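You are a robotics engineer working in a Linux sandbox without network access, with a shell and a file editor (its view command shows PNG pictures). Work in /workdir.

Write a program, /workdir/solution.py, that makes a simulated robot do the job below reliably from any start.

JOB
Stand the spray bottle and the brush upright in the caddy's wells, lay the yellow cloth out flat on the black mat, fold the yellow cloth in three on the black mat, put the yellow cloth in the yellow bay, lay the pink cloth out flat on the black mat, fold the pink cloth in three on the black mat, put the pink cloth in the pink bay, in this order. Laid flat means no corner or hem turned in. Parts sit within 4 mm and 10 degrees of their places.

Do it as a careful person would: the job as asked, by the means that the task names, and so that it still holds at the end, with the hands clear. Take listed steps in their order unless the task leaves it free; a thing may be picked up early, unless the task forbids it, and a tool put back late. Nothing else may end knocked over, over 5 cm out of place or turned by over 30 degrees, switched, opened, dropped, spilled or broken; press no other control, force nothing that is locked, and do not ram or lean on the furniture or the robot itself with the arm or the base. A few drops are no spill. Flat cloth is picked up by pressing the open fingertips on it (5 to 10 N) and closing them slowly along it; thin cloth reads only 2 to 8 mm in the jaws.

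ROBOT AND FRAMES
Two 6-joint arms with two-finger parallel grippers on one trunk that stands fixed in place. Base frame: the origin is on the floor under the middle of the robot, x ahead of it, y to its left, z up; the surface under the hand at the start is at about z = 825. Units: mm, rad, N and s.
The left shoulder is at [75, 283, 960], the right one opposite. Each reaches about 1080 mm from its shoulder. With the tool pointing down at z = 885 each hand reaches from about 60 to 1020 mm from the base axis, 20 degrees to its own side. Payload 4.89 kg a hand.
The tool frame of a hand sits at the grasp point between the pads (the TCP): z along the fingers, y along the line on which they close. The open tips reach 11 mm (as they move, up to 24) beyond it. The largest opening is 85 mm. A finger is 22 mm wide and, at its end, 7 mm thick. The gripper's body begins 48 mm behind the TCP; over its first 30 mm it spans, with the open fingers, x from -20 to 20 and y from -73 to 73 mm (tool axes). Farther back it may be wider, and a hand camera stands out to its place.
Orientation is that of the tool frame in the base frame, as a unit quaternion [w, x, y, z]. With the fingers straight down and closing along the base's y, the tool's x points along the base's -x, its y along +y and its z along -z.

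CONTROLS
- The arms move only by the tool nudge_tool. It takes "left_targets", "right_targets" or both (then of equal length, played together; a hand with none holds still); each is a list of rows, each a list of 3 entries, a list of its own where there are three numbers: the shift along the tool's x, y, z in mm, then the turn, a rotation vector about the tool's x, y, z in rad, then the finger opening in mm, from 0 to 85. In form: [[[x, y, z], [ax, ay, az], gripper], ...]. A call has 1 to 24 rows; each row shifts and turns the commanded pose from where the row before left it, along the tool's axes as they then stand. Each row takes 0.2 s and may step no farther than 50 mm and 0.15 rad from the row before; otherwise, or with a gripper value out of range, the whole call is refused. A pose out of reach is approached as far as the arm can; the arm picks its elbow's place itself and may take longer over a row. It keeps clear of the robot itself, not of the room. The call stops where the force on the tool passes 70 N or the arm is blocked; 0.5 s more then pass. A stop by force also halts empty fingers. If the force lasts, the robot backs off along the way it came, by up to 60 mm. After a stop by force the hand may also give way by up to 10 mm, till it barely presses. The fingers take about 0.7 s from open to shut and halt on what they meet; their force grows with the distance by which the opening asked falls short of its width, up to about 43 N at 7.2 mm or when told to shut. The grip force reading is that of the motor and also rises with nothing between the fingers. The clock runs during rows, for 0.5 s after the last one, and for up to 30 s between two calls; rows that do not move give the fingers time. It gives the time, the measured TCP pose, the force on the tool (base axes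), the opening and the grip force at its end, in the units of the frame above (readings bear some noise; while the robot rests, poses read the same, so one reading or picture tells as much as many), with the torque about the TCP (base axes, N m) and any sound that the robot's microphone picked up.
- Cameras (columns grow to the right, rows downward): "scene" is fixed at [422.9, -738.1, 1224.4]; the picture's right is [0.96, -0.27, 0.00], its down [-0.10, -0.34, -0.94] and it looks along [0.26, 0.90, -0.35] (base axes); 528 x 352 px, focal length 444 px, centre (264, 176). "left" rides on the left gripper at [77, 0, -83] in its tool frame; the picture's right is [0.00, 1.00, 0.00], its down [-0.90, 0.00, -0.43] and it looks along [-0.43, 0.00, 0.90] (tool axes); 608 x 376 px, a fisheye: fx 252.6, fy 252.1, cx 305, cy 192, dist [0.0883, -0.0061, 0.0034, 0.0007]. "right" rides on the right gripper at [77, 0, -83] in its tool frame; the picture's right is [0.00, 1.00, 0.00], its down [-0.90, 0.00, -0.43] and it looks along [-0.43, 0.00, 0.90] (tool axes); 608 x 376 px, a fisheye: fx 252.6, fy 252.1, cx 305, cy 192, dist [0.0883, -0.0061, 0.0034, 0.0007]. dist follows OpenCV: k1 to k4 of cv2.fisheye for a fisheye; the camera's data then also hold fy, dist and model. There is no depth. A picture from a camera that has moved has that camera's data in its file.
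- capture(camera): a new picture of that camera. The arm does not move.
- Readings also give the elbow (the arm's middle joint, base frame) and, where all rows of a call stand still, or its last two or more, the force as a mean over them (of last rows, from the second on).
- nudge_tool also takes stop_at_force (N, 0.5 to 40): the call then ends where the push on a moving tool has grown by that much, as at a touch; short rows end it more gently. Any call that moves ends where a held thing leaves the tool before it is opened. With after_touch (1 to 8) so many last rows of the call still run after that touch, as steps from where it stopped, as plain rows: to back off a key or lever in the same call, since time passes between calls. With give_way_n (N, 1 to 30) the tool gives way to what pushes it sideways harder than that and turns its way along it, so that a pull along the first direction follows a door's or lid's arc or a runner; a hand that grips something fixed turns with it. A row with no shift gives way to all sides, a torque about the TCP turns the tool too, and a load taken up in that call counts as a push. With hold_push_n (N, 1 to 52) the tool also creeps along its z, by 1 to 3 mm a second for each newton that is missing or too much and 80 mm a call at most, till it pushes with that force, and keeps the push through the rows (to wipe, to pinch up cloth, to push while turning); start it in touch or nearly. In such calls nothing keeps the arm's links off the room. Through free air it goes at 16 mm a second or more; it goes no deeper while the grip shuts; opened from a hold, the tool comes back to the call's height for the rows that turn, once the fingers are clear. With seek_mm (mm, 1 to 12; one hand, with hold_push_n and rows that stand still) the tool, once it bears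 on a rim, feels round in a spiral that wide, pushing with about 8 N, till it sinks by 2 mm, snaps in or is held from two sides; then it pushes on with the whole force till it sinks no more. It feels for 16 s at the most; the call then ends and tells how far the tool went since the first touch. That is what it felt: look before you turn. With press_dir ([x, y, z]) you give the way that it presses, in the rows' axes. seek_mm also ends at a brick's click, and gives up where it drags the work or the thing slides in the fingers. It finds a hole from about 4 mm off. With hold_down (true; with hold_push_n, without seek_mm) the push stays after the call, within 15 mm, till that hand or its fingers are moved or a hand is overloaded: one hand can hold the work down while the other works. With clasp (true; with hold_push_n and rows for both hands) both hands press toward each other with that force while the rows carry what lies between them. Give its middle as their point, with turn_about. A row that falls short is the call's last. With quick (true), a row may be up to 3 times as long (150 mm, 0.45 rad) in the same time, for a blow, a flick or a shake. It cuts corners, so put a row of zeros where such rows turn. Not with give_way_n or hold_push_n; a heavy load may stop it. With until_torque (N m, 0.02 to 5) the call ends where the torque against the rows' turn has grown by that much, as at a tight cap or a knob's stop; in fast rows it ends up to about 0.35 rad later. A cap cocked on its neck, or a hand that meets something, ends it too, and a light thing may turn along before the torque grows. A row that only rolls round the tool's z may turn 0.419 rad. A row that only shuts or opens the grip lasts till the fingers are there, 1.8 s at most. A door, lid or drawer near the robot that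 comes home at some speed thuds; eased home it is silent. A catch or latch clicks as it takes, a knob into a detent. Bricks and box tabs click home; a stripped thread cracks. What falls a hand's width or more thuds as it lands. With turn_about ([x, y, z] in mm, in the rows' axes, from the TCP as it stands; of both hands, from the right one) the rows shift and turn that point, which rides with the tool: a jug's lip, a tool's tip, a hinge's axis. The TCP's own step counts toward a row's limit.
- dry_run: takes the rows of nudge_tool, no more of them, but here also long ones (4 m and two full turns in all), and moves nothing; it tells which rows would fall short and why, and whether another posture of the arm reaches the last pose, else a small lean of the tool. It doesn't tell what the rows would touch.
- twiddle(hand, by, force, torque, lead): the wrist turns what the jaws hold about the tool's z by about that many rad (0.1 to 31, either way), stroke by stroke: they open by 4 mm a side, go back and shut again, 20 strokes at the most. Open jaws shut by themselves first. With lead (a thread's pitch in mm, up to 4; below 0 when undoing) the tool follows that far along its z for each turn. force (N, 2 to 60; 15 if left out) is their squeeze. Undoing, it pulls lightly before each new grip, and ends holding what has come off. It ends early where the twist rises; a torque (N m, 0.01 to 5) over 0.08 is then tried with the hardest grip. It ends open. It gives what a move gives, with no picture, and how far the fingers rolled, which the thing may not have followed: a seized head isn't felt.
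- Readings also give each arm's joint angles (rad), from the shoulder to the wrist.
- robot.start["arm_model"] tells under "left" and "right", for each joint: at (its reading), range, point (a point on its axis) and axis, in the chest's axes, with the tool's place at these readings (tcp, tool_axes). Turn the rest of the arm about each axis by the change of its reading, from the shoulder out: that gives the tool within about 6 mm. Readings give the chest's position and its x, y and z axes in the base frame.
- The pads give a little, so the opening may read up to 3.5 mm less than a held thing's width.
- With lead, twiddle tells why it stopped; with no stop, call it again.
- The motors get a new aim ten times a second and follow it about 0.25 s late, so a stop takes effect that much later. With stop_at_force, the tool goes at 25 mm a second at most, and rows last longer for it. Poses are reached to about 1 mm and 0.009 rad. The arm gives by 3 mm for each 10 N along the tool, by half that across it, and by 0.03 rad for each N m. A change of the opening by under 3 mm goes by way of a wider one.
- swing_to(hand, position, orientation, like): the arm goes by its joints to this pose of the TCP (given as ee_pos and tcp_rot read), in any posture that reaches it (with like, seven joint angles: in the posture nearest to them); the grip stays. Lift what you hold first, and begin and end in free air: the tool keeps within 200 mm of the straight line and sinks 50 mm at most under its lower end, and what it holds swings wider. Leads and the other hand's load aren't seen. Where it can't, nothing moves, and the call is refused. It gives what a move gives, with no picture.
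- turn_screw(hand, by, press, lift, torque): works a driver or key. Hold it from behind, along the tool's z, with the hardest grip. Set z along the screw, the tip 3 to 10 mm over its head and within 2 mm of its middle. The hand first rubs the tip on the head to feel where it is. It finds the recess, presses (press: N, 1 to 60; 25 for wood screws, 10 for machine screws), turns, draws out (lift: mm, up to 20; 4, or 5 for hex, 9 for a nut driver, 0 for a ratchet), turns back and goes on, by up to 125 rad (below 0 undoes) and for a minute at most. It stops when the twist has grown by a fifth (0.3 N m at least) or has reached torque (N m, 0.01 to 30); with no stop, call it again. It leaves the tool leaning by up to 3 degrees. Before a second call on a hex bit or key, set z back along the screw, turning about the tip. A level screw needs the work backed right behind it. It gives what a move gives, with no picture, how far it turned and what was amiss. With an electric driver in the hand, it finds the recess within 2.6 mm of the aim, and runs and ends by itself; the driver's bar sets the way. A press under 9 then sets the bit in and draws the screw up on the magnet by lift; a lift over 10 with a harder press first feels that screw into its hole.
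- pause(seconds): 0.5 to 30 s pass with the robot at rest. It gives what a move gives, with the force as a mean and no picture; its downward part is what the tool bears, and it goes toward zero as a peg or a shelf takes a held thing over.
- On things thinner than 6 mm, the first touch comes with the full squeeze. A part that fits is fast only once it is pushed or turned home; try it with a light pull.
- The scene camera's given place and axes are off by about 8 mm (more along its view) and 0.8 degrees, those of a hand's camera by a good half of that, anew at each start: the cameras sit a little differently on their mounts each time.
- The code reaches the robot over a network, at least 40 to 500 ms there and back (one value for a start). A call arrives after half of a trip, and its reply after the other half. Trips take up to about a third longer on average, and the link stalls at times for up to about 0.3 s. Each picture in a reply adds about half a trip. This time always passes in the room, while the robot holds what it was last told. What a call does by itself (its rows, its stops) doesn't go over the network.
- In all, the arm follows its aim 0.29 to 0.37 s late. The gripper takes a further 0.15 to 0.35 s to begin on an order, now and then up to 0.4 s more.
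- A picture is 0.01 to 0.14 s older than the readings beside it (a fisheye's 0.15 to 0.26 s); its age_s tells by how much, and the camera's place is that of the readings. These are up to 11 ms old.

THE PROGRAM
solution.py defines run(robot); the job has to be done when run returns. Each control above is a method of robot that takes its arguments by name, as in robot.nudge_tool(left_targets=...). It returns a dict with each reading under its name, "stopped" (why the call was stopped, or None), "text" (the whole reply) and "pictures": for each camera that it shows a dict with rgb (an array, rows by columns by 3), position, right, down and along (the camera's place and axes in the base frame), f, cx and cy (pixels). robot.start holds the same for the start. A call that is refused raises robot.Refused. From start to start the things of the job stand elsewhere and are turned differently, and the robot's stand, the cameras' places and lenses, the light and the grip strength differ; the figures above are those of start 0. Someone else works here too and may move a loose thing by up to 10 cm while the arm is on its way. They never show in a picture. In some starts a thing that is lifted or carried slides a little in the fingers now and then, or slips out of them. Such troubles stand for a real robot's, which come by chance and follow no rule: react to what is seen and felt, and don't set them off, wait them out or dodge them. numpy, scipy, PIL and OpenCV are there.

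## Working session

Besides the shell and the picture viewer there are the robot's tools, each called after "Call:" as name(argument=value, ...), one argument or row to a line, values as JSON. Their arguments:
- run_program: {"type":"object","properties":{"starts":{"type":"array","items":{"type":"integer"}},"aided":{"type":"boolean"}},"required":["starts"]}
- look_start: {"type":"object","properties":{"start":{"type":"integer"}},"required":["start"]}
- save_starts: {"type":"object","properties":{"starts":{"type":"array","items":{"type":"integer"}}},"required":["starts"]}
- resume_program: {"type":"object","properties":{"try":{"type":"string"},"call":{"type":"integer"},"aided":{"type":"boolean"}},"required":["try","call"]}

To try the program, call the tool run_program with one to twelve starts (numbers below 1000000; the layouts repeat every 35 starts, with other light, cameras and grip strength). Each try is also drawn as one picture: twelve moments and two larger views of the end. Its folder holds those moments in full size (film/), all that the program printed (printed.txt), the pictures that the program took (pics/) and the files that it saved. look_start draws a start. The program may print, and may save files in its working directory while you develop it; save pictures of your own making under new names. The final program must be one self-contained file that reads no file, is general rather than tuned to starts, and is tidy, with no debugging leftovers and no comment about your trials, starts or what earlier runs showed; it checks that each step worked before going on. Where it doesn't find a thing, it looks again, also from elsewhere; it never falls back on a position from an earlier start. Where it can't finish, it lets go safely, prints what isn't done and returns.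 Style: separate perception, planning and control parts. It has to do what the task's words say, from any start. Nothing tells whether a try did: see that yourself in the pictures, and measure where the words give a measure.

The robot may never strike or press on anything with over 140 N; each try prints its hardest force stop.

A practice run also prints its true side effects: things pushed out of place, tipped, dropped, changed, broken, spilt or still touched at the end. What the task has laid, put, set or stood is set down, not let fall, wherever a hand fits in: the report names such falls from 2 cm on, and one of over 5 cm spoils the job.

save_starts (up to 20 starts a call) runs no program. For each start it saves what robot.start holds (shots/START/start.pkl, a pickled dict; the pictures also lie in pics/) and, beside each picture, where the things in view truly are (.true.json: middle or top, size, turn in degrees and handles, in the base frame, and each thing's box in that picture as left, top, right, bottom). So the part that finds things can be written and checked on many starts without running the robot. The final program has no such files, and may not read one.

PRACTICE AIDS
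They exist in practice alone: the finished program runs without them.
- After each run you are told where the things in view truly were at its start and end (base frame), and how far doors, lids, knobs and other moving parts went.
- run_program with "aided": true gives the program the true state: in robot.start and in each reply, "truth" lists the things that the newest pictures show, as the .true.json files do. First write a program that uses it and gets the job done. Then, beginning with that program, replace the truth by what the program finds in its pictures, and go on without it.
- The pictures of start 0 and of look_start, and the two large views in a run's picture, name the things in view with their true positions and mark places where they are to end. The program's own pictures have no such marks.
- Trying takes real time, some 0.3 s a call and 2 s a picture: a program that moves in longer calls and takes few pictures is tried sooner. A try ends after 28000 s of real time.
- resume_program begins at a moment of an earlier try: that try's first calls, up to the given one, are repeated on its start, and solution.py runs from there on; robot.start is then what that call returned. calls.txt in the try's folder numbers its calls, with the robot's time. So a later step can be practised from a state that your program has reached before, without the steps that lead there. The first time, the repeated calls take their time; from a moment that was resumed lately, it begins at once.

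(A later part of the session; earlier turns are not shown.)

```bash
cd /workdir; cat src/40_control.py src/41_bench.py src/43_cloth_hands.py
```

```text
# ----------------------------------------------------------------------------
# Control: the two hands
# ----------------------------------------------------------------------------

MAX_ROWS, ROW_TURN = 24, 0.145
GIVE = 0.3                      # mm that the arm yields along the tool for each newton


class Hands:
    """Moves the hands to poses in the base frame and keeps the latest readings."""

    def __init__(self, robot):
        self.robot, self.reading = robot, robot.start
        self.aim = {h: self._measured(h, min(self.width(h), OPEN)) for h in HANDS}
        self.mount_error = {h: np.zeros(6) for h in HANDS}

    def pos(self, hand):
        return np.array(self.reading[hand + "_ee_pos"], float) + TIP * self.axes(hand)[:, 2]

    def axes(self, hand):
        w, x, y, z = self.reading[hand + "_tcp_rot"]
        return Rotation.from_quat([x, y, z, w]).as_matrix()

    def width(self, hand):
        return float(self.reading[hand + "_gripper_width"])

    def force(self, hand):
        return np.array(self.reading[hand + "_ft_force"], float)

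    def look(self, hand):
        picture = self.robot.capture(camera=hand)["pictures"][hand]
        return View(picture, hand, self.width(hand), self.mount_error[hand])

    def move(self, goals, step=45.0, rest=0, **options):
        """Takes each hand through its poses, both in step. False if the move ended early."""
        return self.play(self.paths(goals, step, rest), **options)

    def paths(self, goals, step=45.0, rest=0):
        goals = {h: [g] if isinstance(g, Pose) else list(g) for h, g in goals.items()}
        at = {h: self.aim[h] for h in goals}
        paths = {h: [] for h in goals}
        for leg in range(max(len(g) for g in goals.values())):
            to = {h: Pose(*(old if new is None else new for old, new in zip(at[h], g[min(leg, len(g) - 1)])))
                  for h, g in goals.items()}
            rows = int(np.ceil(max(self._rows_needed(at[h], to[h], step) for h in goals)))
            for h in goals:
                paths[h] += [blend(at[h], to[h], k / rows)._replace(grip=to[h].grip) for k in range(1, rows + 1)]
            at = to
        return {h: path + path[-1:] * rest for h, path in paths.items()}

    def least_gap(self, paths):
        """How near the hands come to each other on these paths."""
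        rows = len(next(iter(paths.values())))
        return min(gap_between(*(paths[h][k] if h in paths else self.aim[h] for h in HANDS)) for k in range(rows))

    @staticmethod
    def _rows_needed(a, b, step):
        return max(norm(b.p - a.p) / step, np.hypot(b.yaw - a.yaw, norm(b.lean - a.lean)) / ROW_TURN, 1)

    def play(self, paths, **options):
        DEBUG_gap(self, paths)
        for first in range(0, len(next(iter(paths.values()))), MAX_ROWS):
            part = {h: path[first:first + MAX_ROWS] for h, path in paths.items()}
            rows = {h + "_targets": self._rows(h, path) for h, path in part.items()}
            self.reading = self.robot.nudge_tool(**rows, **options)
            arrived = [self._follow(h, path, options) for h, path in part.items()]
            if self.reading["stopped"] or not all(arrived):
                DEBUG_stop(self, part, arrived)
                return False
        return True

    def press(self, paths, push, **options):
        """Plays paths while the hands keep pushing straight down."""
        options["hold_push_n"] = push
        if len(paths) == 1:
            (hand,) = paths
            options["press_dir"] = (-UP @ tool_axes(self.aim[hand])).tolist()
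        return self.play(paths, **options)

    def _rows(self, hand, path):
        rows, last = [], self.aim[hand]
        for pose in path:
            back = tool_axes(last).T
            turn = Rotation.from_matrix(back @ tool_axes(pose)).as_rotvec()
            rows.append([(back @ (tcp(pose) - tcp(last))).tolist(), turn.tolist(), float(np.clip(pose.grip, 0, OPEN))])
            last = pose
        return rows

    def _measured(self, hand, grip):
        yaw, lean = yaw_and_lean(self.axes(hand))
        return Pose(self.pos(hand), wrap(yaw, arm_heading(hand, self.pos(hand))), grip, lean)

    def _follow(self, hand, path, options):
        """Keeps the aim in step with the robot's commanded pose. False if the hand fell short."""
        end = path[-1]
        here = self._measured(hand, end.grip)
        askew = Rotation.from_matrix(tool_axes(end).T @ self.axes(hand)).magnitude()
        pressed = "hold_push_n" in options
        arrived = (norm(end.p - here.p) < 15.0 or pressed) and askew < 0.06
        DEBUG_follow(self, hand, path, here, askew, options)
        if self.reading["stopped"] or not arrived:
            self.aim[hand] = end._replace(p=here.p) if askew < 0.02 else here
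        elif pressed:
            self.aim[hand] = end._replace(p=here.p - GIVE * self.force(hand)[2] * UP)
        elif norm(self.force(hand)) < 4.0 and norm(end.p - here.p) > 1.5:
            self.aim[hand] = end._replace(p=here.p)
        else:
            self.aim[hand] = end
        return arrived


# ----------------------------------------------------------------------------
# Control: getting about over the table
# ----------------------------------------------------------------------------

PARKED = {LEFT: (-150.0, 330.0), RIGHT: (60.0, -310.0)}
STROKE_PUSH = 3.0


class Bench:
    """The hands at work over the mat."""

    def __init__(self, hands, mat):
        self.hands, self.mat = hands, mat

    def where(self, hand):
        return self.mat.local(self.hands.aim[hand].p)

    def parked(self, hand):
        p = self.mat.world(PARKED[hand], 200.0)
        middle = arm_heading(hand, p)
        return Pose(p, np.clip(self.hands.aim[hand].yaw, middle - 2.2, middle + 2.2), OPEN, UPRIGHT)

    def alone(self, hand, goal):
        """Takes one hand to a pose and the other out of its way."""
        self.travel({hand: goal, OTHER[hand]: self.parked(OTHER[hand])})

    def stroke(self, shifts):
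        """Slides fingertips that nearly touch along the surface while they press on it."""
        goals = {h: Pose(self.hands.aim[h].p + self.mat.along(shift)) for h, shift in shifts.items()}
        paths = self.hands.paths(goals, step=6.0)
        self.hands.press({h: [self.hands.aim[h]] * 4 + path for h, path in paths.items()}, STROKE_PUSH)

    def clear(self):
        """Lowers whatever the hands still hold till it bears, lets it go and parks both hands."""
        hands = self.hands
        for hand in HANDS:
            if hands.aim[hand].grip == 0 and hands.width(hand) > LEAST_CLOTH:
                hands.move({hand: Pose(self.mat.world(self.where(hand), 12.0))}, step=4.0, stop_at_force=3.0)
                hands.move({hand: Pose(grip=min(hands.width(hand) + 25, OPEN))})
                hands.move({hand: raised(hands.aim[hand], 60.0)})
        self.travel({h: self.parked(h) for h in HANDS})

    def _route(self, hand, goal, detour=0.0):
        """Up, across and down to a pose; a detour leads round by a place farther from the other hand."""
        aim, here, there = self.hands.aim[hand], self.where(hand), self.mat.local(goal.p)
        if norm((there - here)[:2]) < 45 and abs(goal.yaw - aim.yaw) < 0.5 and not detour:
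            return [goal]
        other = self.where(OTHER[hand])[:2]
        start, end = (self.mat.world(p[:2] + detour * unit(p[:2] - other), max(p[2], CLEAR)) for p in (here, there))
        return [within_reach(hand, aim._replace(p=start)), within_reach(hand, goal._replace(p=end)), goal]

    def travel(self, goals):
        """Takes hands to their poses: together, or one by one where they would meet."""
        orders = ([list(goals)], [[h] for h in goals], [[h] for h in reversed(goals)])
        ways = [(order, detour) for detour in (0.0, 40.0, 90.0) for order in orders]
        least = min(LEAST_GAP, gap_between(*(self.hands.aim[h] for h in HANDS))) - 2
        way = next((way for way in ways if self._gap_on(goals, *way) >= least), None)
        if way is None and len(goals) == 2:
            self.hands.move({h: self._route(h, self.parked(h), 40.0) for h in HANDS})
            way = max(ways, key=lambda way: self._gap_on(goals, *way))
        if way is None:
            way = max(ways, key=lambda way: self._gap_on(goals, *way))
        if self._gap_on(goals, *way) < least - 12:
            raise Failed("the hands are in each other's way")
        for group in way[0]:
            self.hands.move({h: self._route(h, goals[h], way[1]) for h in group})

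    def _gap_on(self, goals, order, detour):
        hands, start, gaps = self.hands, dict(self.hands.aim), []
        for group in order:
            paths = hands.paths({h: self._route(h, goals[h], detour) for h in group})
            gaps.append(hands.least_gap(paths))
            hands.aim.update({h: path[-1] for h, path in paths.items()})
        hands.aim = start
        return min(gaps)


# ----------------------------------------------------------------------------
# Control: handling cloth
# ----------------------------------------------------------------------------

PINCH_PUSH = 8.0
LEAST_CLOTH, ONE_PLEAT = 1.0, 3.3       # openings: below the first the jaws are empty
COMB_STEP, COMB_OPENING = 1.0, 50.0
HANGING_PLACE, STRIP_HEIGHT, STRIP_LEAN, STRIP_RELEASE = 90.0, 105.0, deg(20), 22.0


def step_tilt(step, opening):
    """The hand's tilt that sets one fingertip so much higher than the other."""
    return np.clip(step / (opening + 7), -0.2, 0.2)


class ClothHands(Bench):
    """Pinches, lays and smooths cloth. held has the pinch of each hand that holds some."""

    def __init__(self, hands, planner):
        super().__init__(hands, planner.mat)
        self.planner, self.held = planner, {}

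    def grip(self, hand):
        """A hand's pinch as the hand now stands."""
        pinch, aim = self.held[hand], self.hands.aim[hand]
        return pinch._replace(at=self.where(hand)[:2], inward=turned(pinch.inward, aim.yaw - pinch.yaw), yaw=aim.yaw,
                              lean=aim.lean, bisector=turned(pinch.bisector, aim.yaw - pinch.yaw))

    def holding(self):
        """Whether every hand still has its cloth; those that have not are struck off."""
        lost = [h for h in self.held if self.hands.width(h) < LEAST_CLOTH]
        for hand in lost:
            del self.held[hand]
        return not lost

    def _at(self, hand, h, shift=(0.0, 0.0)):
        """The present place, shifted along the mat, with the fingertips h over it."""
        return Pose(self.mat.world(self.where(hand)[:2] + shift, h + 11 * np.sin(norm(self.hands.aim[hand].lean))))

    def _work_jaws(self, openings, shifts, push, step_up=0.0):
        """Goes through openings while pressing down. Each hand shifts by so much per mm of opening,
        and tilts so that the finger which stands still is step_up higher than the other."""
        paths = {}
        for hand, shift in shifts.items():
            start = self.hands.aim[hand]
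            paths[hand] = [start] * 3
            for k, opening in enumerate(openings):
                creep = 0.03 * (k % 2) * U          # rows that move keep to their time
                offset = self.mat.along(shift * (opening - start.grip) + creep)
                sink = tip_rise(opening) - tip_rise(start.grip)
                tilt = (step_tilt(step_up, start.grip) - step_tilt(step_up, opening)) * self.mat.along(unit(shift))[:2]
                paths[hand].append(Pose(start.p + offset - sink * UP, start.yaw, opening, start.lean + tilt))
        self.hands.press(paths, push)

    def pinch(self, pinches, thickness=0.0, floor=0.0):
        """Presses open fingertips on the cloth and draws the outer one in. True if all hold it.

        With a thickness, the inner finger stands on so much cloth and the outer one beside it.
        """
        pinches = {h: p._replace(lean=p.lean + step_tilt(thickness, p.opening) * self.mat.along(p.inward)[:2])
                   for h, p in pinches.items()}
        self.travel({h: self.planner.pose(p, 40.0) for h, p in pinches.items()})
        self.hands.move({h: self.planner.pose(p, floor + thickness + 4.0) for h, p in pinches.items()}, step=20.0)
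        opening = max(p.opening for p in pinches.values())
        self._work_jaws(np.r_[np.linspace(opening, 0, 9)[1:], 0, 0, 0],
                        {h: -p.inward / 2 for h, p in pinches.items()}, PINCH_PUSH, thickness)
        say(self.hands, ' shut', *pinches)
        self.held.update(pinches)
        self.hands.move({h: self._at(h, floor + thickness + 14.0)._replace(lean=p.lean) for h, p in pinches.items()}, step=10.0)
        say(self.hands, ' pinched', *pinches)
        return self.holding()

    def _lift_off(self, hands):
        self.hands.move({h: Pose(self.hands.aim[h].p + 45 * UP) for h in hands}, step=25.0)
        for hand in hands:
            self.held.pop(hand, None)

    def let_go(self, hands):
        """Lowers what the hands hold, opens them and lifts them off."""
        if hands:
            self.hands.move({h: self._at(h, 12.0) for h in hands})
            self.hands.move({h: Pose(grip=45.0) for h in hands})
            self._lift_off(hands)

    def undo_pinch(self, hands, floor=0.0, extra=14.0):
        """Sets a pinched rim down with its edge outward and draws the pleat out flat."""
        if not hands:
            return
        grips = {h: self.grip(h) for h in hands}
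        self.hands.move({h: [self._at(h, floor + z, d * g.inward) for d, z in ((0.0, 11.0), (8.0, 3.0))]
                         for h, g in grips.items()}, step=8.0)
        self.stroke({h: -8.0 * g.inward for h, g in grips.items()})
        opening = max(g.opening for g in grips.values()) + extra
        self._work_jaws(np.r_[np.linspace(0, opening, 10)[1:], opening, opening],
                        {h: -g.inward / 2 for h, g in grips.items()}, STROKE_PUSH)
        self._lift_off(hands)

    def slide(self, moves, floor=0.0):
        """Presses shut fingertips on the cloth and draws it along: by hand, a place and a shift."""
        poses = {}
        for hand, (at, shift) in moves.items():
            yaw = self.planner.free_yaw(hand, (at, at + shift), self.hands.aim[hand].yaw)
            poses[hand] = Pose(self.mat.world(at, 40.0), yaw, 0.0, UPRIGHT)
        self.travel(poses)
        self.hands.move({h: self._at(h, floor + 3.0) for h in moves}, step=20.0)
        self.stroke({h: shift for h, (_, shift) in moves.items()})
        self.hands.move({h: self._at(h, 30.0) for h in moves}, step=25.0)

    def trail_out(self, turn):
        """Lets the cloth hang from the left hand and draws it out along the table."""
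        world, (u, v, h), aim = self.mat.world, self.where(LEFT), self.hands.aim[LEFT]
        rise = [aim._replace(p=world((u, v), max(h, 60.0))),
                Pose(world((0.2 * u, v), max(h, 190.0)), aim.yaw + 0.3 * turn, 0.0, UPRIGHT),
                Pose(world((10, -60), 360.0), aim.yaw + turn, 0.0, UPRIGHT)]
        lane = (((15, -110), 360.0), ((15, -110), 326.0), ((8, 0), 271.0), ((-10, 215), 46.0), ((-10, 245), 21.0))
        if self.hands.move({LEFT: [within_reach(LEFT, pose) for pose in rise]}):
            self.hands.move({LEFT: [Pose(world(*stage)) for stage in lane]}, step=35.0)
        say(self.hands, ' trailed', LEFT)
        return self.holding()

    def _hoist(self, lay):
        """Lifts the cloth with both hands and swings it to the start of its lane."""
        lane, start = lay.lane, {h: self.where(h)[:2] for h in HANDS}
        middle, hem = (start[LEFT] + start[RIGHT]) / 2, start[LEFT] - start[RIGHT]
        swing = wrap(heading(lane.left) - heading(hem))
        along, top = lane.way[0]
        goals = {h: [] for h in HANDS}
        for t, rise in ((0.1, 0.33), (0.3, 0.67), (0.6, 0.95), (1.0, 1.0)):
            centre = middle * (1 - t) + (along * lane.drag + (lane.middle @ lane.left) * lane.left) * t
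            half = direction(heading(hem) + swing * t) * norm(hem) / 2
            for h in HANDS:
                aim = self.hands.aim[h]
                pose = Pose(self.mat.world(centre + SIDE[h] * half, top * rise), aim.yaw + lay.turns[h] * t, 0.0,
                            turned(aim.lean, swing * t))
                goals[h].append(within_reach(h, pose))
        self.hands.move(goals)
        return self.holding()

    def lay_out(self, lay):
        """Lifts the cloth, draws it taut between the hands and lays it down along the lane."""
        lane, hands = lay.lane, self.hands
        middle = (lay.ends[LEFT] + lay.ends[RIGHT]) / 2

        def stage(span, along, height, across=lane.left):
            at = along * lane.drag + (middle @ lane.left) * lane.left
            poses = {h: hands.aim[h]._replace(p=self.mat.world(at + SIDE[h] * span / 2 * across, height)) for h in HANDS}
            upright = {h: within_reach(h, pose._replace(lean=UPRIGHT)) for h, pose in poses.items()}
            return upright if gap_between(upright[LEFT], upright[RIGHT]) > 0 else poses

        if self._hoist(lay):
            widest = min(CLOTH_SIDE + 10, norm(lay.ends[LEFT] - lay.ends[RIGHT]) + 4)
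            hands.move({h: Pose(pose.p) for h, pose in stage(widest, *lane.way[0]).items()}, step=3.0, stop_at_force=1.2)
        span = norm(hands.pos(LEFT) - hands.pos(RIGHT)) - 7
        say(hands, ' taut %.0f' % span, LEFT, RIGHT)
        end, across = middle @ lane.drag, unit(lay.ends[LEFT] - lay.ends[RIGHT])
        stages = [stage(span, *point) for point in lane.way[1:]]
        stages += [stage(span, end - 45, 45.0, across), stage(span, end, 16.0, across)]
        for _ in HANDS:
            if hands.move({h: [poses[h] for poses in stages] for h in HANDS}, step=28.0):
                break
            stages = [poses for poses in stages if poses[LEFT].p[2] < hands.aim[LEFT].p[2]] or stages[-1:]
        say(hands, ' laid', LEFT, RIGHT)
        return self.holding()

    def set_down(self):
        """Releases cloth that was drawn along: a single pleat is drawn flat, a bunch is let go."""
        if len(self.held) == 2 and gap_between(*(self.hands.aim[h]._replace(lean=UPRIGHT) for h in HANDS)) < 2:
            self._release([RIGHT])
            self.travel({RIGHT: self.parked(RIGHT)})
        self._release(list(self.held))

    def _release(self, hands):
        if any(self.hands.aim[h].lean.any() for h in hands):
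            self.hands.move({h: Pose(lean=UPRIGHT) for h in hands})
        self.undo_pinch([h for h in hands if self.hands.width(h) < ONE_PLEAT or self.held[h].trust > SURE])
        self.let_go([h for h in hands if h in self.held])

    def turn_over(self, hinge, drag, floor):
        """Carries the held hem over a line through hinge and lets it go on the far side; gives where, by hand."""
        goals = {}
        for hand in HANDS:
            at = self.where(hand)[:2]
            radius = (hinge - at) @ drag
            goals[hand] = [Pose(self.mat.world(at + drag * (radius * (1 - np.cos(t)) - 6 * t / np.pi),
                                               floor + 7 + 0.8 * radius * np.sin(t)))
                           for t in np.linspace(0, np.pi, 9)[1:]]
        self.hands.move(goals, step=15.0)
        say(self.hands, ' flipped', LEFT, RIGHT)
        places = {h: self.where(h)[:2] for h in HANDS}
        self.hands.move({h: [self._at(h, floor + 7, 0.75 * opening * drag)._replace(grip=opening) for opening in (8.0, 16.0, 24.0)]
                         for h in HANDS}, rest=2)
        self._lift_off(HANDS)
        return places

    def comb(self, pins, floor):
        """Pins the cloth with one fingertip of each hand while the other one opens away inward, to stroke a hem out."""
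        tilt = step_tilt(COMB_STEP, 0.0)
        self.travel({h: Pose(self.mat.world(p.at, 40.0), p.yaw, 0.0, p.lean + tilt * self.mat.along(p.inward)[:2])
                     for h, p in pins.items()})
        self.hands.move({h: self._at(h, floor + 2.0) for h in pins}, step=20.0)
        openings = np.r_[np.linspace(0, COMB_OPENING, 9)[1:], COMB_OPENING, COMB_OPENING]
        self._work_jaws(openings, {h: p.inward / 2 for h, p in pins.items()}, STROKE_PUSH, -COMB_STEP)
        self._lift_off(list(pins))

    def shift_strip(self, start, end):
        """Presses the right hand's open fingertips on a strip and slides it from one frame to another."""
        low = 6.0 - tip_rise(70.0)
        self.travel({RIGHT: Pose(start.world((0, 0), 50.0), start.yaw, 70.0, UPRIGHT)})
        self.hands.move({RIGHT: Pose(start.world((0, 0), low))}, step=20.0)
        hands = self.hands
        path = hands.paths({RIGHT: Pose(end.world((0, 0), low), end.yaw)}, step=3.0)[RIGHT]
        hands.press({RIGHT: [hands.aim[RIGHT]] * 7 + path}, STROKE_PUSH)
        self._lift_off([RIGHT])

    def hoist_strip(self, bay, places, turn):
        """Lifts folded cloth by its edge till it hangs over the mat, in line with the hands' places in a bay."""
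        goals = {}
        for hand, place in places.items():
            hanging = self.mat.world((HANGING_PLACE, self.mat.local(bay.world(place))[1]), STRIP_HEIGHT)
            goals[hand] = [Pose(self.mat.world(self.where(hand)[:2] + 15 * U, 60.0)),
                           Pose(hanging, self.hands.aim[hand].yaw + turn)]
        self.hands.move(goals, step=25.0)
        say(self.hands, ' hoisted', LEFT, RIGHT)
        return self.holding()

    def carry_strip(self, bay, places):
        """Takes the hanging cloth over the caddy's walls to a bay."""
        goals = {}
        for hand, place in places.items():
            over = bay.world(place + 35 * U, STRIP_HEIGHT + 12)
            lean = lean_to_reach(hand, over - 50 * UP, bay.along(U)[:2], STRIP_LEAN * bay.along(U)[:2])
            goals[hand] = [Pose(self.hands.aim[hand].p + 14 * UP + self.mat.along(20 * U)), Pose(over, lean=lean)]
        self.hands.move(goals, step=25.0)
        say(self.hands, ' over', LEFT, RIGHT)
        return self.holding()

    def bring_back(self):
        """Lifts whatever is still held till it hangs free, and lets it down on the mat."""
        hands = self.hands
        if len(self.held) == 1:
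            (hand,) = self.held
            self.travel({OTHER[hand]: self.parked(OTHER[hand])})
            aim, high = hands.aim[hand], self.mat.world((10.0, 0.0), 360.0)
            lift = [aim._replace(p=self.mat.world(self.where(hand), h)) for h in (120.0, 240.0, 360.0)]
            yaw = np.clip(aim.yaw, *(arm_heading(hand, high) + np.array([-2.4, 2.4])))
            hands.move({hand: [within_reach(hand, pose) for pose in lift + [Pose(high, yaw, 0.0, UPRIGHT)]]}, step=30.0)
            hands.move({hand: [Pose(self.mat.world((60.0, 0.0), 260.0)), Pose(self.mat.world((-110.0, 0.0), 30.0))]}, step=30.0)
        elif self.held:
            hands.move({h: [Pose(self.mat.world((u, self.where(h)[1]), height), lean=UPRIGHT)
                            for u, height in ((HANGING_PLACE - 30, STRIP_HEIGHT + 20), (-90.0, 20.0))] for h in HANDS}, step=25.0)
        self.let_go(list(self.held))

    def bed_strip(self, bay, places):
        """Lays the hanging cloth down in the bay, lets its edge fall outward and draws the fingers off."""
        hands, goals = self.hands, {}
        for hand, place in places.items():
            aim = hands.aim[hand]
            low = 3.0 + (STRIP_RELEASE / 2 + 7) * np.sin(norm(aim.lean))
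            goals[hand] = [Pose(bay.world(place + ahead * U, low + height),
                                lean=lean_to_reach(hand, bay.world(place + ahead * U, low + height), bay.along(U)[:2],
                                                   STRIP_LEAN * bay.along(U)[:2]))
                           for ahead, height in ((35, 52), (20, 24), (9, 7), (0, 0))]
        hands.move(goals, step=10.0, stop_at_force=10.0)
        say(hands, ' bedded', LEFT, RIGHT)
        hands.move({h: Pose(grip=STRIP_RELEASE) for h in places})
        hands.move({h: Pose(hands.aim[h].p + 30 * unit(UP - 0.6 * np.r_[hands.aim[h].lean, 0])) for h in places}, step=8.0)
        self._lift_off(list(places))
```

```bash
cd /workdir; cat dev/dbg.py dev/e15.py dev/build.sh dev/lg.sh dev/tops.py dev/corners.py dev/acts.py
```

```text
import time, json, os
T0 = time.time()
def truth(r, name):
    for t in r.get('truth') or []:
        if t['name'] == name: return t
def log(*a):
    with open('log.txt', 'a') as f: print(*a, file=f)
def say(H, tag, *hs):
    r = H.reading
    log(tag, 't', r['t'], *[f"{h[0]} w{r[h + '_gripper_width']}" for h in hs], 'wall %.0f' % (time.time() - T0))
def load_view(f, hand=None, opening=85, mount=np.zeros(6)):
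    p = json.load(open(f[:-4] + '.json')); p['rgb'] = cv2.imread(f)[..., ::-1].copy()
    return View(p, hand or ('left' if 'left' in f else 'right'), opening, mount)
np.set_printoptions(precision=2, suppress=True, linewidth=160)
_n = [0]
def DEBUG_outline(rgb, grid, o, tag=''):
    img = np.ascontiguousarray(rgb[..., ::-1]); step = grid[0, 1, 0] - grid[0, 0, 0]
    px = lambda p: (int((p[0] - grid[0, 0, 0]) / step), int((grid[0, 0, 1] - p[1]) / step))
    for p in o.points[::6]: cv2.circle(img, px(p), 1, (255, 255, 0))
    for p in o.points[o.hidden]: cv2.circle(img, px(p), 1, (255, 0, 255))
    for k in o.corners:
        cv2.line(img, px(k.at - 3 * k.inward), px(k.at - 14 * k.inward), (0, 0, 255), 2)
        cv2.putText(img, '%d' % (100 * k.trust), px(k.at - 22 * k.inward), 0, 1.1, (0, 200, 0), 3)
    cv2.putText(img, 'A=%d' % (o.area / 100), (5, img.shape[0] - 10), 0, 1.2, (0, 0, 255), 2)
    _n[0] += 1
    cv2.imwrite('top_%02d%s.jpg' % (_n[0], tag), img)

def DEBUG_stop(H, part, arrived):
    st = H.reading['stopped']
    if st and 'as much as was asked' in st: return
    log('  !! SHORT', st, *[(h, p[-1].p.round(), round(float(np.degrees(p[-1].yaw))), H.pos(h), round(float(np.degrees(H.aim[h].yaw)))) for h, p in part.items()], H.reading['text'].split('chest axes')[-1][50:])
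def variant(robot):
    x = round(float(robot.start['pictures']['left']['position'][0]))
    return {517: 0, 485: 1, 482: 2, 483: 2, 305: 3, 545: 4, 477: 5}.get(x, 0)
def DEBUG_follow(H, hand, path, here, askew, options):
    with open('follow.txt', 'a') as f:
        print(H.reading['t'], hand, 'err', (here.p - path[-1].p).round(1), 'askew %.3f' % askew, 'laststep %.0f' % (norm(path[-1].p - path[-2].p) if len(path) > 1 else -1), 'F', H.force(hand), options, bool(H.reading['stopped']), file=f)
def DEBUG_gap(H, paths):
    g = H.least_gap(paths)
    if g < 10: log('  !! GAP', round(g), 't', H.reading['t'])
_s = [0]
def DEBUG_snap(H, hand, tag):
    _s[0] += 1; cv2.imwrite('s%02d_%s_%s.jpg' % (_s[0], hand[0], tag), H.look(hand).rgb[40:310, 155:455, ::-1])

def DEBUG_level(H, hands, idle):
    for h in hands:
        ax = direction(H.aim[h].yaw)
        log('   lvl', h[0], 'tilt %.1f' % (1000 * H.axes(h)[2, 1]), 'tq %.0f' % ((H.torque(h) - idle[h])[:2] @ ax), 'Fz %.1f' % H.force(h)[2], 'z %.1f' % (H.pos(h)[2] - 827 + tip_rise(H.aim[h].grip)))
def variant(robot): return int(robot.start['pictures']['left']['rgb'].astype(int).sum()) % 1009

def DEBUG_caddy(m, n, p, grow):
    side = {}
    for mi, ni, pi in zip(m, n, p): side.setdefault(('yp'[int(pi[0] > 0)], int(ni[0]), int(ni[1])), []).append(mi)
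    log('   caddyfit grow %.2f' % grow, {''.join(map(str, k)): (round(float(np.median(v)), 1), len(v)) for k, v in sorted(side.items())})
def DEBUG_well(thing, circle, good): log('   wellfit', thing.name, circle.round(2), good.sum())

def DEBUG_box(J, box):
    log('BOX', box.centre.round(), box.size.round(), round(np.degrees(box.angle), 1), [round(box.missing(s)) for s in BOX_CORNERS], [int(100 * box.tip(s).trust) for s in BOX_CORNERS], round(box.misfit(), 1), 'cr', len(box.outline.creases), 'A %.3f' % (box.outline.area / CLOTH_SIDE ** 2), DEBUG_true(J, J.mat))
def kinds(lay): return ''.join('Q' if abs(turned(lay.pinches[h].inward, lay.turns[h]) @ lay.lane.left) > 0.7 else 'P' for h in HANDS)
def DEBUG_drop(job, thing, poses): return poses

LAST = {}
def DEBUG_watch(robot):
    class R:
        start, Refused = robot.start, robot.Refused
        def __getattr__(s, k): return getattr(robot, k)
        def capture(s, **k):
            r = robot.capture(**k); LAST['r'] = r; return r
    return R()
def DEBUG_true(J, F):
    t = truth(LAST.get('r', {}), J.colour + ' cloth')
    if not t: return ''
    c = F.local(t['corners']); c = c[np.argsort(np.arctan2(*(c - c.mean(0))[:, 1::-1].T))]
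    return 'TRUE %s top %.0f %s' % (F.local(t['centre']).round(1), t['top_z'] - F.origin[2], ' '.join('%.0f,%.0f,%.0f' % tuple(p) for p in c))
def DEBUG_folded(J, tag, box):
    log(tag, box.centre.round(1), box.size.round(), round(np.degrees(box.angle), 1), round(box.misfit(), 1), box.folded_to(STRIP_WIDTH), DEBUG_true(J, J.mat))
NAMES = {'spray bottle': 'screen spray bottle', 'brush': 'dusting brush'}
def DEBUG_thing(thing):
    t = truth(LAST.get('r', {}), NAMES[thing.name])
    return 'TRUE %s top %s' % (t.get('centre'), t.get('top_z')) if t else ''
def DEBUG_begin(robot):
    global VAR
    robot = DEBUG_watch(robot); VAR = variant(robot); log('VAR', VAR); DEBUG_setup()
    return robot
def DEBUG_setup(): pass
def DEBUG_colours(): return DYES
FORCE = []
def DEBUG_force(J, what):
    if (J.colour, what) in FORCE:
        FORCE.remove((J.colour, what)); log('FORCED', what); return True
    return False
def DEBUG_lose(J):
    for h in HANDS:
        if DEBUG_force(J, 'lose ' + h): J.hands.move({h: Pose(grip=20.0)}); J.hands.move({h: Pose(J.hands.aim[h].p + 25 * UP)}); J.hands.move({h: [Pose(grip=0.0), Pose(J.hands.aim[h].p - 25 * UP)]}, rest=3)
def DEBUG_bay(J, view):
    import pickle
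    _s[0] += 1; t = truth(LAST.get('r', {}), J.colour + ' cloth'); b = J._bay()
    pickle.dump((view.__dict__, b.origin, b.yaw, J.colour, t), open('bay%02d.pkl' % _s[0], 'wb'))
    cv2.imwrite('bay%02d.jpg' % _s[0], view.from_above(b, square_grid((0, 0), 170, 0.7), 3.0)[0][..., ::-1])

DROP = {}
def DEBUG_setup():
    rng = np.random.default_rng(VAR)
    DROP[THINGS[VAR % 2].name] = rng.uniform(0.15, 0.97)
    FORCE.append(('yellow', ['fold-1', 'fold1', 'hang', 'bay', 'lose left', 'lose right', 'bay'][VAR % 7]))
    if VAR % 3 == 0: FORCE.append(('yellow', 'scoop'))
    log('PLAN', DROP, FORCE)
def DEBUG_colours(): return ['yellow']
def DEBUG_drop(job, thing, poses):
    if thing.name not in DROP: return poses
    k = int(DROP.pop(thing.name) * len(poses)); log('DROPPING at', job.mat.local(poses[k].p).round())
    return poses[:k] + [p._replace(grip=thing.width + 6.0) for p in (poses[k:] + poses[-1:] * 4)[:4]] + (poses[k + 4:] or poses[-1:]) + poses[-1:] * 3
#!/bin/bash
# build.sh files... : experiment build
cd /workdir; cat "$@" > solution.py 2>/dev/null; python3 -m py_compile solution.py && date
#!/bin/bash
# lg.sh run start... : compact cloth log
r=$1; shift
for s in "$@"; do echo -n "== $s: "; sed -n '/CLOTH/,$p' runs/${r}_start$s/log.txt | grep -v 'caddyfit\|CADDY\| shut\| trailed\| laid\|stripfit\| flipped\| over \| bedded' | sed -E 's/wall [0-9]*//; s/^view ([0-9]+).*/#\1/; s/ t [0-9.]+ ([lr] )/ \1/; s/array|np.float64//g; s/\.([] ,])/\1/g; s/[(),]//g; s/ +/ /g; s/\[ /[/g; s/^SLIDE.*/SL/; s/^ pinched/p/; s/^BOX (\[[^]]*\]) (\[[^]]*\]) [-0-9.]+ (\[[^]]*\]) (\[[^]]*\]) ([0-9.]+) cr ([0-9]+) A 0?/B\3\4 m\5 c\6 /; s/ [lr] w/ /g; s/^ taut ([0-9]+).*/T\1/; s/^(HEM|ONE|DIAG|SECOND) \[\[?[-0-9 ]*\]/\1/' | cut -c1-${W:-70} | tr '\n' ';'; echo; done
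import sys, cv2, numpy as np, glob
run, a, b, size, cols = sys.argv[1], *map(int, sys.argv[2:6])
ims = []
for k in range(a, b + 1):
    f = glob.glob('/workdir/runs/%s/top_%02d*.jpg' % (run, k))
    f = [x for x in f if x.endswith('top_%02d.jpg' % k)]
    if not f: continue
    im = cv2.imread(f[0]); n = im.shape[0]; c = int(n * 0.1); im = cv2.resize(im[c:n - c, c:n - c], (size, size), interpolation=cv2.INTER_AREA)
    cv2.putText(im, str(k), (3, 16), 0, 0.6, (255, 0, 0), 2); ims.append(im)
while len(ims) % cols: ims.append(np.zeros_like(ims[0]))
cv2.imwrite('/tmp/a.png', np.vstack([np.hstack(ims[i:i + cols]) for i in range(0, len(ims), cols)]))
import pickle, cv2, numpy as np, sys
rows = pickle.load(open('/tmp/unroll.pkl', 'rb')); C = np.array(((-1, -1), (1, -1), (1, 1), (-1, 1)))
def crop(run, k, j):
    im = cv2.imread('runs/%s_start%s/top_%02d.jpg' % (run[:3], run[3:], k))
    m = (im[..., 0] > 200) & (im[..., 1] > 200) & (im[..., 2] < 130); ys, xs = np.nonzero(m); c = np.array([(xs.min() + xs.max()) / 2, (ys.min() + ys.max()) / 2])
    p = c + C[j] * (1, -1) * 185; im = cv2.getRectSubPix(im, (200, 200), tuple(p))
    im = np.ascontiguousarray(np.rot90(im, (2, 1, 0, 3)[j])); im = cv2.resize(im, (140, 140), interpolation=cv2.INTER_AREA)
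    return cv2.convertScaleAbs(im, alpha=1.35, beta=-15)
top = sys.argv[1] == '1'; ims = []
for r in sorted([r for r in rows if r[0] == top and r[7]], key=lambda r: not r[1]):
    im = np.hstack([crop(r[2], r[3], r[4]), crop(r[2], r[7][0], r[4]), np.full((140, 6, 3), 255, np.uint8)]); cv2.putText(im, '%s:%d %s' % (r[2][3:], r[3], 'OK' * r[1]), (2, 134), 0, .45, (255, 0, 0), 1); ims.append(im)
ims = ims[:54]
while len(ims) % 6: ims.append(0 * ims[0])
cv2.imwrite('/tmp/a.png', np.vstack([np.hstack(ims[i:i + 6]) for i in range(0, len(ims), 6)]))
import re, glob, sys, numpy as np
def parse(f):
    ev = []; k = 0
    for l in open(f):
        l = l.replace('np.float64', '').replace('array', '')
        if l.startswith('view'): k = int(l.split()[1]); ev.append(('view', k))
        elif l.startswith('BOX'):
            g = re.findall(r'\[([^\]]*)\]', l); num = lambda s: np.array([float(x) for x in s.replace(',', ' ').split()])
            m = re.search(r'\] ([\d.]+) cr (\d+) A ([\d.]+)', l)
            if m: ev.append(('BOX', dict(k=k, c=num(g[0]), size=num(g[1]), miss=num(g[2]), trust=num(g[3]), misfit=float(m[1]), cr=int(m[2]), A=float(m[3]), line=l)))
        elif re.match('UNROLL|SLIDE|HEM|ONE|DIAG|SECOND|FLAT|FOLDED|CLOTH|FAILED', l): ev.append((l.split()[0], l))
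    return ev
C = ((-1, -1), (1, -1), (1, 1), (-1, 1))
if __name__ == '__main__':
    rows = []
    for f in sorted(glob.glob('runs/01[6-9]_*/log.txt') + glob.glob('runs/02*/log.txt')):
        ev = [e for e in parse(f) if e[0] != 'view']
        for i, e in enumerate(ev[:-1]):
            if e[0] == 'UNROLL' and ev[i - 1][0] == 'BOX':
                s = eval(re.search(r'\(.*\)', e[1])[0]); j = C.index(s); b = ev[i - 1][1]; a = ev[i + 1][1] if ev[i + 1][0] == 'BOX' else None
                top = 'True' in e[1]
                rows.append((top, bool(a and a['trust'][j] >= 45), f[5:8] + f[14:18], b['k'], j, int(b['miss'][j]), int(b['trust'][j]), a and (a['k'], int(a['miss'][j]), int(a['trust'][j]))))
    for top in (False, True):
        R = [r for r in rows if r[0] == top]; print('top', top, len(R), sum(r[1] for r in R))
        for ok in (True, False): print('  ', ok, ' '.join('%s:%d/%d m%d t%d>%s;' % (*r[2:7], r[7] and '%d,%d' % r[7][1:]) for r in R if r[1] == ok))
    import pickle; pickle.dump(rows, open('/tmp/unroll.pkl', 'wb'))
```

```bash
cd /workdir; cat src/50_scene.py src/51_things_job.py src/42_thing_hand.py
```

```text
# ----------------------------------------------------------------------------
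# The job: getting to know the table
# ----------------------------------------------------------------------------

# Each hand's poses (place, height, heading on the mat) for pictures that measure its camera's mount.
MOUNT_VIEWS = ((LEFT, (-40, 60), 206, 90), (LEFT, (0, -50), 125, -75), (RIGHT, (60, 0), 206, 15), (RIGHT, (-50, 0), 125, 165))


class Scene:
    """The mat and the caddy, and what the hands have to keep clear of."""

    def __init__(self, hands):
        self.hands = hands
        self.mat = self._measure_mat()
        self.bench = Bench(hands, self.mat)
        self.obstacles = Obstacles()

    def _measure_mat(self):
        hands = self.hands
        views = [View(hands.robot.start["pictures"][h], h, hands.width(h)) for h in HANDS]
        for shift in ((0, 0), (60, 80), (60, -160), (-120, 80)):
            if any(shift):
                hands.move({h: Pose(hands.aim[h].p + np.r_[shift, 0]) for h in HANDS})
                views = [hands.look(h) for h in HANDS]
            mat = find_mat(views)
            if mat is None:
                continue
            bench = Bench(hands, mat)
            for hand, place, height, turn in MOUNT_VIEWS:
                bench.alone(hand, Pose(mat.world(place, height), mat.yaw + deg(turn), OPEN, UPRIGHT))
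                views.append(hands.look(hand))
            mat, mounts, scatter = fit_mounts(views, mat)
            log("CAL", mat.origin.round(2).tolist(), ",", round(float(np.degrees(mat.yaw)), 3), ",", [mounts[h].round(5).tolist() for h in HANDS], "#", scatter); say(hands, "cal")
            if scatter < 1.0:
                hands.mount_error = mounts
                return mat
        raise Failed("the mat was not found")

    def floor_at(self, p):
        """The height of the table, the mat or the caddy's floor under a point; None off the table."""
        place = self.mat.local(p)[:2]
        if place.min() < TABLE_EDGE - 10 or place.max() > 520:
            return None
        if (np.abs(self.obstacles.caddy.local(p)[:2]) < CADDY_SIZE / 2).all():
            return self.obstacles.caddy.origin[2]
        return self.mat.origin[2] if np.abs(place).max() < MAT_SIDE / 2 else TABLE_Z

    def measure_caddy(self, over=(17.0, -30.0)):
        """Looks down on the caddy, which stands loose, and notes where it now is; gives that view."""
        known = self.obstacles.caddy
        places = [self.mat.world(place) for place in ((300, 0), (300, 140), (200, -60), (380, 20))]
        for place in ([known.world(over)] if known else []) + places:
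            pose = Pose(np.r_[place[:2], self.mat.origin[2] + 231], self.mat.yaw, OPEN, UPRIGHT)
            self.bench.alone(RIGHT, within_reach(RIGHT, pose))
            view = self.hands.look(RIGHT)
            caddy = (known and fit_caddy(view, known)) or find_caddy(view)
            if caddy:
                log('CADDY', caddy.origin.round(1), round(np.degrees(caddy.yaw), 2))
                self.obstacles.note_caddy(caddy)
                return view
        raise Failed("the caddy was not found")


# ----------------------------------------------------------------------------
# The job: the bottle and the brush into their wells
# ----------------------------------------------------------------------------

GOOD_MATCH, CLOSE_MATCH, MOST_TRIES = 0.42, 0.5, 10
# Where a hand stands on the mat to look for them.
LOOKOUTS = ((LEFT, (-90, 270)), (LEFT, (-90, 360)), (LEFT, (-70, 20)), (RIGHT, (110, 0)), (LEFT, (100, 260)), (RIGHT, (400, 120)))
FAR_ASIDE = (240.0, -420.0)


class ThingsJob:
    def __init__(self, scene):
        self.scene, self.hands, self.mat, self.obstacles = scene, scene.hands, scene.mat, scene.obstacles
        self.bench, self.planner = scene.bench, HoldPlanner(scene.mat, scene.obstacles)
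        self.sightings, self.stood = {}, set()

    # Looking

    def _note(self, thing, sighting):
        self.sightings[thing.name] = sighting
        self.obstacles.note(thing, sighting)

    def _with_second(self, view, shift):
        """The shades of a view and of another one from so far along the mat."""
        aim = self.hands.aim[view.hand]
        self.hands.move({view.hand: within_reach(view.hand, aim._replace(p=aim.p + self.mat.along(shift)))})
        return [Shades(view), Shades(self.hands.look(view.hand))]

    def _spot(self, shades):
        """Notes the things that two views show outside the wells; gives their sightings by name."""
        seen = {}
        for thing in sorted(THINGS, key=lambda thing: thing.name not in self.stood):
            if thing.name not in self.stood:
                sighting = find_thing(shades, thing, self.scene.floor_at)
                log('   spot', thing.name, sighting and (sighting.foot.round(1), sighting.axis.round(2), round(float(sighting.match), 2)), DEBUG_thing(thing))
                if sighting is None or sighting.match < GOOD_MATCH:
                    continue
                seen[thing.name] = sighting
                self._note(thing, sighting)
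            for one in shades:
                one.strike_off(thing, self.sightings[thing.name])
        return seen

    def check_wells(self):
        """Looks at the caddy and notes which things stand in their wells; gives the two views."""
        shades = self._with_second(self.scene.measure_caddy(), -90 * V)
        caddy = self.obstacles.caddy
        self.stood = {thing.name for thing in THINGS if in_well(shades, thing, caddy)}
        for thing in THINGS:
            if thing.name in self.stood:
                self._note(thing, Sighting(caddy.world(thing.well), UP))
        return shades

    def _note_heaps(self, view):
        outlines = [find_cloth(view, self.mat, colour, lambda u, v: v > MAT_SIDE / 2 + 50 * (u > 150), (60, 300), h=12.0)
                    for colour in DYES]
        rims = [self.mat.world(outline.points[::12])[:, :2] for outline in outlines if outline]
        if rims:
            self.planner.heaps = np.array([(x, y, TABLE_Z + 45, 2.0) for x, y in np.concatenate(rims)])

    def _search(self, thing, attempt):
        """Looks for a thing from one place after another, till it and what may stand beside it are found."""
        found, lookouts = None, list(product((U, V), LOOKOUTS))
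        first = max(attempt - 3, 0)
        for k, (look, (hand, place)) in enumerate(lookouts[first:] + lookouts[:first]):
            pose = Pose(self.mat.world(place + 50 * perp(look), 240.0), self.mat.yaw + heading(look), OPEN, UPRIGHT)
            self.bench.alone(hand, within_reach(hand, pose))
            view = self.hands.look(hand)
            if k == first == 0:
                self._note_heaps(view)
            found = self._spot(self._with_second(view, -100 * perp(look))).get(thing.name, found)
            if found and (len(self.sightings) == len(THINGS) or k >= 2):
                return found
        raise Failed(f"the {thing.name} was not found")

    def _examine(self, thing, sighting):
        """The shades of two close views of a place where a thing seems to be."""
        middle = self.mat.local(sighting.foot + sighting.axis * thing.length / 2)[:2]
        hand = RIGHT if middle[1] < 150 else LEFT
        self.bench.alone(hand, within_reach(hand, Pose(self.mat.world(middle + (-30, 60), CLEAR), self.mat.yaw, OPEN, UPRIGHT)))
        return self._with_second(self.hands.look(hand), -120 * V)

    def _look_closer(self, work, sighting, shades):
        """The sighting made exact with one more picture; None if that doesn't show the thing there."""
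        latest = Shades(self.hands.look(work.hand))
        near = refine([latest] + shades * (not stands(sighting)), work.thing, sighting, 2.0, 0.5)
        log('   near', near.foot.round(1), near.axis.round(2), round(float(latest.match(work.thing, near)), 2), DEBUG_thing(work.thing))
        if latest.match(work.thing, near) < CLOSE_MATCH:
            return None
        shades.append(latest)
        return refine(shades, work.thing, near, 1.0, 0.125) if norm(near.foot - sighting.foot) < 4 else near

    # Doing

    def stand_in_well(self, thing):
        """Takes the thing from wherever it is seen to be, till it is seen to stand in its well."""
        for attempt in range(MOST_TRIES):
            shades = self.check_wells()
            if thing.name in self.stood:
                return
            caddy = self.obstacles.caddy
            well = find_well(shades[0].view, caddy, thing)
            well = caddy.world(thing.well) if well is None else well
            sighting, close = self._spot(shades).get(thing.name) or self._search(thing, attempt), []
            if attempt or not stands(sighting):
                close = self._examine(thing, sighting)
                sighting = self._spot(close).get(thing.name)
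            plan = sighting and stands(sighting) and self.planner.to_well(thing, sighting.foot, well)
            if plan:
                self._move_to_well(thing, sighting, well, *plan)
            elif sighting:
                self._move_to_mat(thing, sighting, close)
        raise Failed(f"the {thing.name} could not be stood in its well")

    def _take(self, work, sighting, shades, pose_for):
        """Grips a thing, looking again over it and beside it. Gives its last sighting; None if it has none."""
        work.over(pose_for(sighting))
        sighting = self._look_closer(work, sighting, shades)
        if sighting is None:
            return None
        self._note(work.thing, sighting)
        pose = pose_for(sighting)
        arrived = work.reach_down(pose)
        sighting = self._look_closer(work, sighting, shades) or sighting
        log('   arrived', arrived, (self.hands.pos(work.hand) - pose.p).round(1), (pose_for(sighting).p - pose.p).round(1))
        if norm(pose_for(sighting).p - self.hands.pos(work.hand)) < (7.0 if arrived else 4.0) and work.shut():
            return sighting
        work.let_go(pose.grip)
        return None

    def _move_to_well(self, thing, sighting, well, hold, yaw, end_yaw):
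        work, planner = ThingHand(self.hands, self.mat, LEFT, thing), self.planner
        log('PICK', thing.name, sighting.foot.round(1), np.degrees([hold.tilt, yaw, end_yaw]).round())
        self.bench.travel({RIGHT: self.bench.parked(RIGHT)})
        sighting = self._take(work, sighting, [], lambda seen: holding_pose(hold, seen.foot, yaw))
        if sighting is None:
            return
        ahead = (holding_pose(hold, sighting.foot, yaw).p - self.hands.pos(LEFT))[:2] @ direction(yaw)
        well = well - np.r_[ahead * direction(end_yaw), 0.0]
        carried = work.carry(DEBUG_drop(self, thing, planner.carrying(thing, hold, (sighting.foot, yaw), (well, end_yaw))))
        if not (carried and work.insert(holding_pose(hold, well, end_yaw)._replace(grip=0.0))) and work.holds_any():
            work.set_aside(planner.setting_aside(LEFT, thing, self.hands.aim[LEFT], UP, True))
        work.let_go(thing.width + 22)

    def _move_to_mat(self, thing, sighting, shades):
        """Takes a thing that lies, leans or stands awkwardly to the mat, and stands it there if the grasp allows."""
        righting = self.planner.righting(thing, sighting)
        grasp, room = (righting, np.inf) if righting else self.planner.fetching(thing, sighting)
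        log('RIGHTING' if righting else 'FETCH', thing.name, grasp, round(room, 1))
        work, other = ThingHand(self.hands, self.mat, grasp.hand, thing), OTHER[grasp.hand]
        parked = self.bench.parked(other)
        self.bench.travel({other: parked._replace(p=self.mat.world(FAR_ASIDE, 200.0)) if other == RIGHT else parked})
        if room < 0 and abs(sighting.axis[2]) < 0.15:
            top = sighting.foot + 0.35 * thing.length * sighting.axis + thing.width / 2 * UP
            log('ROLL')
            work.roll(top, grasp.yaw, self.planner.rolling(thing, sighting, grasp))
            return
        sighting = self._take(work, sighting, shades, lambda seen: grasping_pose(grasp, seen))
        if sighting:
            upright = bool(righting) or sighting.axis[2] > 0.7
            work.set_aside(self.planner.setting_aside(grasp.hand, thing, self.hands.aim[grasp.hand], sighting.axis, upright))
            work.let_go(thing.width + 26)


# ----------------------------------------------------------------------------
# Control: handling the bottle and the brush
# ----------------------------------------------------------------------------

class ThingHand(Bench):
    """One hand as it takes a thing, carries it and sets it down."""

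    def __init__(self, hands, mat, hand, thing):
        super().__init__(hands, mat)
        self.hand, self.thing = hand, thing

    def _move(self, poses, **options):
        return self.hands.move({self.hand: poses}, **options)

    def _aim(self):
        return self.hands.aim[self.hand]

    def _height(self, pose):
        return (self.hands.pos(self.hand) - pose.p)[2]

    def has_it(self):
        """Whether the fingers are on the part of the thing that they took."""
        return abs(self.hands.width(self.hand) - self.thing.width) < 4.5

    def holds_any(self):
        return self.hands.width(self.hand) > 8.0

    def over(self, pose):
        """Goes to where the hand looks down on a pose from above everything."""
        above = np.r_[pose.p[:2] - 35 * direction(pose.yaw), self.mat.origin[2] + CLEAR]
        self.travel({self.hand: within_reach(self.hand, Pose(above, pose.yaw, OPEN, UPRIGHT))})

    def reach_down(self, pose):
        """Lowers the open hand to a pose. False if it met something on the way."""
        self._move(pose._replace(p=np.r_[pose.p[:2], self._aim().p[2]]))
        return self._move(pose, step=6.0, stop_at_force=6.0)

    def shut(self):
        openings = np.r_[np.linspace(self._aim().grip, self.thing.width - 8, 6), 0.0]
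        self._move([Pose(grip=opening) for opening in openings], rest=2)
        say(self.hands, ' shut', self.hand)
        return self.has_it()

    def carry(self, poses):
        """Goes through poses. False if the thing has slid out of its hold."""
        self._move(poses, step=30.0)
        say(self.hands, ' carried', self.hand)
        return self.has_it()

    def _lower(self, goal, step):
        """Lowers the load toward a pose, and a little past it. True if it came to bear on something."""
        self._move([raised(self._aim(), -2.0), raised(goal, -5.0)], step=step, stop_at_force=3.0)
        log('   lowered', (self.hands.pos(self.hand) - goal.p).round(1), self.hands.force(self.hand), bool(self.hands.reading['stopped']))
        return bool(self.hands.reading["stopped"])

    def insert(self, seated):
        """Stands the load in a well: from the rim, by a light push and then by feeling round. True if it is in."""
        hands, hand = self.hands, self.hand
        self._move(raised(seated, WELL_DEPTH + 15.0), step=15.0, rest=2)
        hands.aim[hand] = self._aim()._replace(p=hands.pos(hand))
        if not self._lower(seated, 2.2) and self._height(seated) < -3.5:
            return False
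        in_bore = max(WELL_DEPTH - 5, self._height(seated) - 10)
        for rows, options in ((14, {}), (4, {"seek_mm": 4.0})):
            if self._height(seated) > in_bore and self.has_it():
                hands.press({hand: [self._aim()] * rows}, 5.0, **options)
                log('   pushed', options, (hands.pos(hand) - seated.p).round(1), hands.force(hand))
        if self._height(seated) > in_bore:
            return False
        if self._height(seated) > 2.0:
            self._move(raised(self._aim(), -self._height(seated) - 3), step=2.2, stop_at_force=6.0)
            log('   sunk', (hands.pos(hand) - seated.p).round(1), hands.force(hand))
        return True

    def set_aside(self, goal):
        """Lifts the load straight up, however it hangs, takes it over a pose on the mat and lowers it to a touch."""
        aim = self._aim()
        high = aim._replace(p=np.r_[aim.p[:2], self.mat.origin[2] + CLEAR])
        self._move([within_reach(self.hand, high), raised(goal, CLEAR)], step=20.0)
        say(self.hands, ' aside', self.hand)
        if self.holds_any():
            self._lower(goal, 4.0)

    def roll(self, top, yaw, way):
        """Rolls a lying thing off a wall, by short strokes of the shut fingertips on its top."""
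        for rolled in (2.0, 5.0, 9.0):
            start = Pose(top + rolled * way, yaw, 0.0, UPRIGHT)
            self.travel({self.hand: raised(start, 25.0)})
            self._move(raised(start, 3.0), step=6.0, stop_at_force=4.0)
            self.stroke({self.hand: 11.0 * (way @ self.mat.axes)[:2]})
            self._move(raised(self._aim(), 25.0))
        self._rise()

    def let_go(self, opening):
        """Eases off the push, opens the fingers and rises clear."""
        openings = np.linspace(min(self.hands.width(self.hand), opening) - 2, opening, 6)
        self._move([Pose(self.hands.pos(self.hand) + 0.3 * UP)] + [Pose(grip=w) for w in openings], rest=2)
        self._rise()

    def _rise(self):
        self._move(within_reach(self.hand, raised(self._aim(), max(CLEAR - self.where(self.hand)[2], 0.0))), step=20.0)
```

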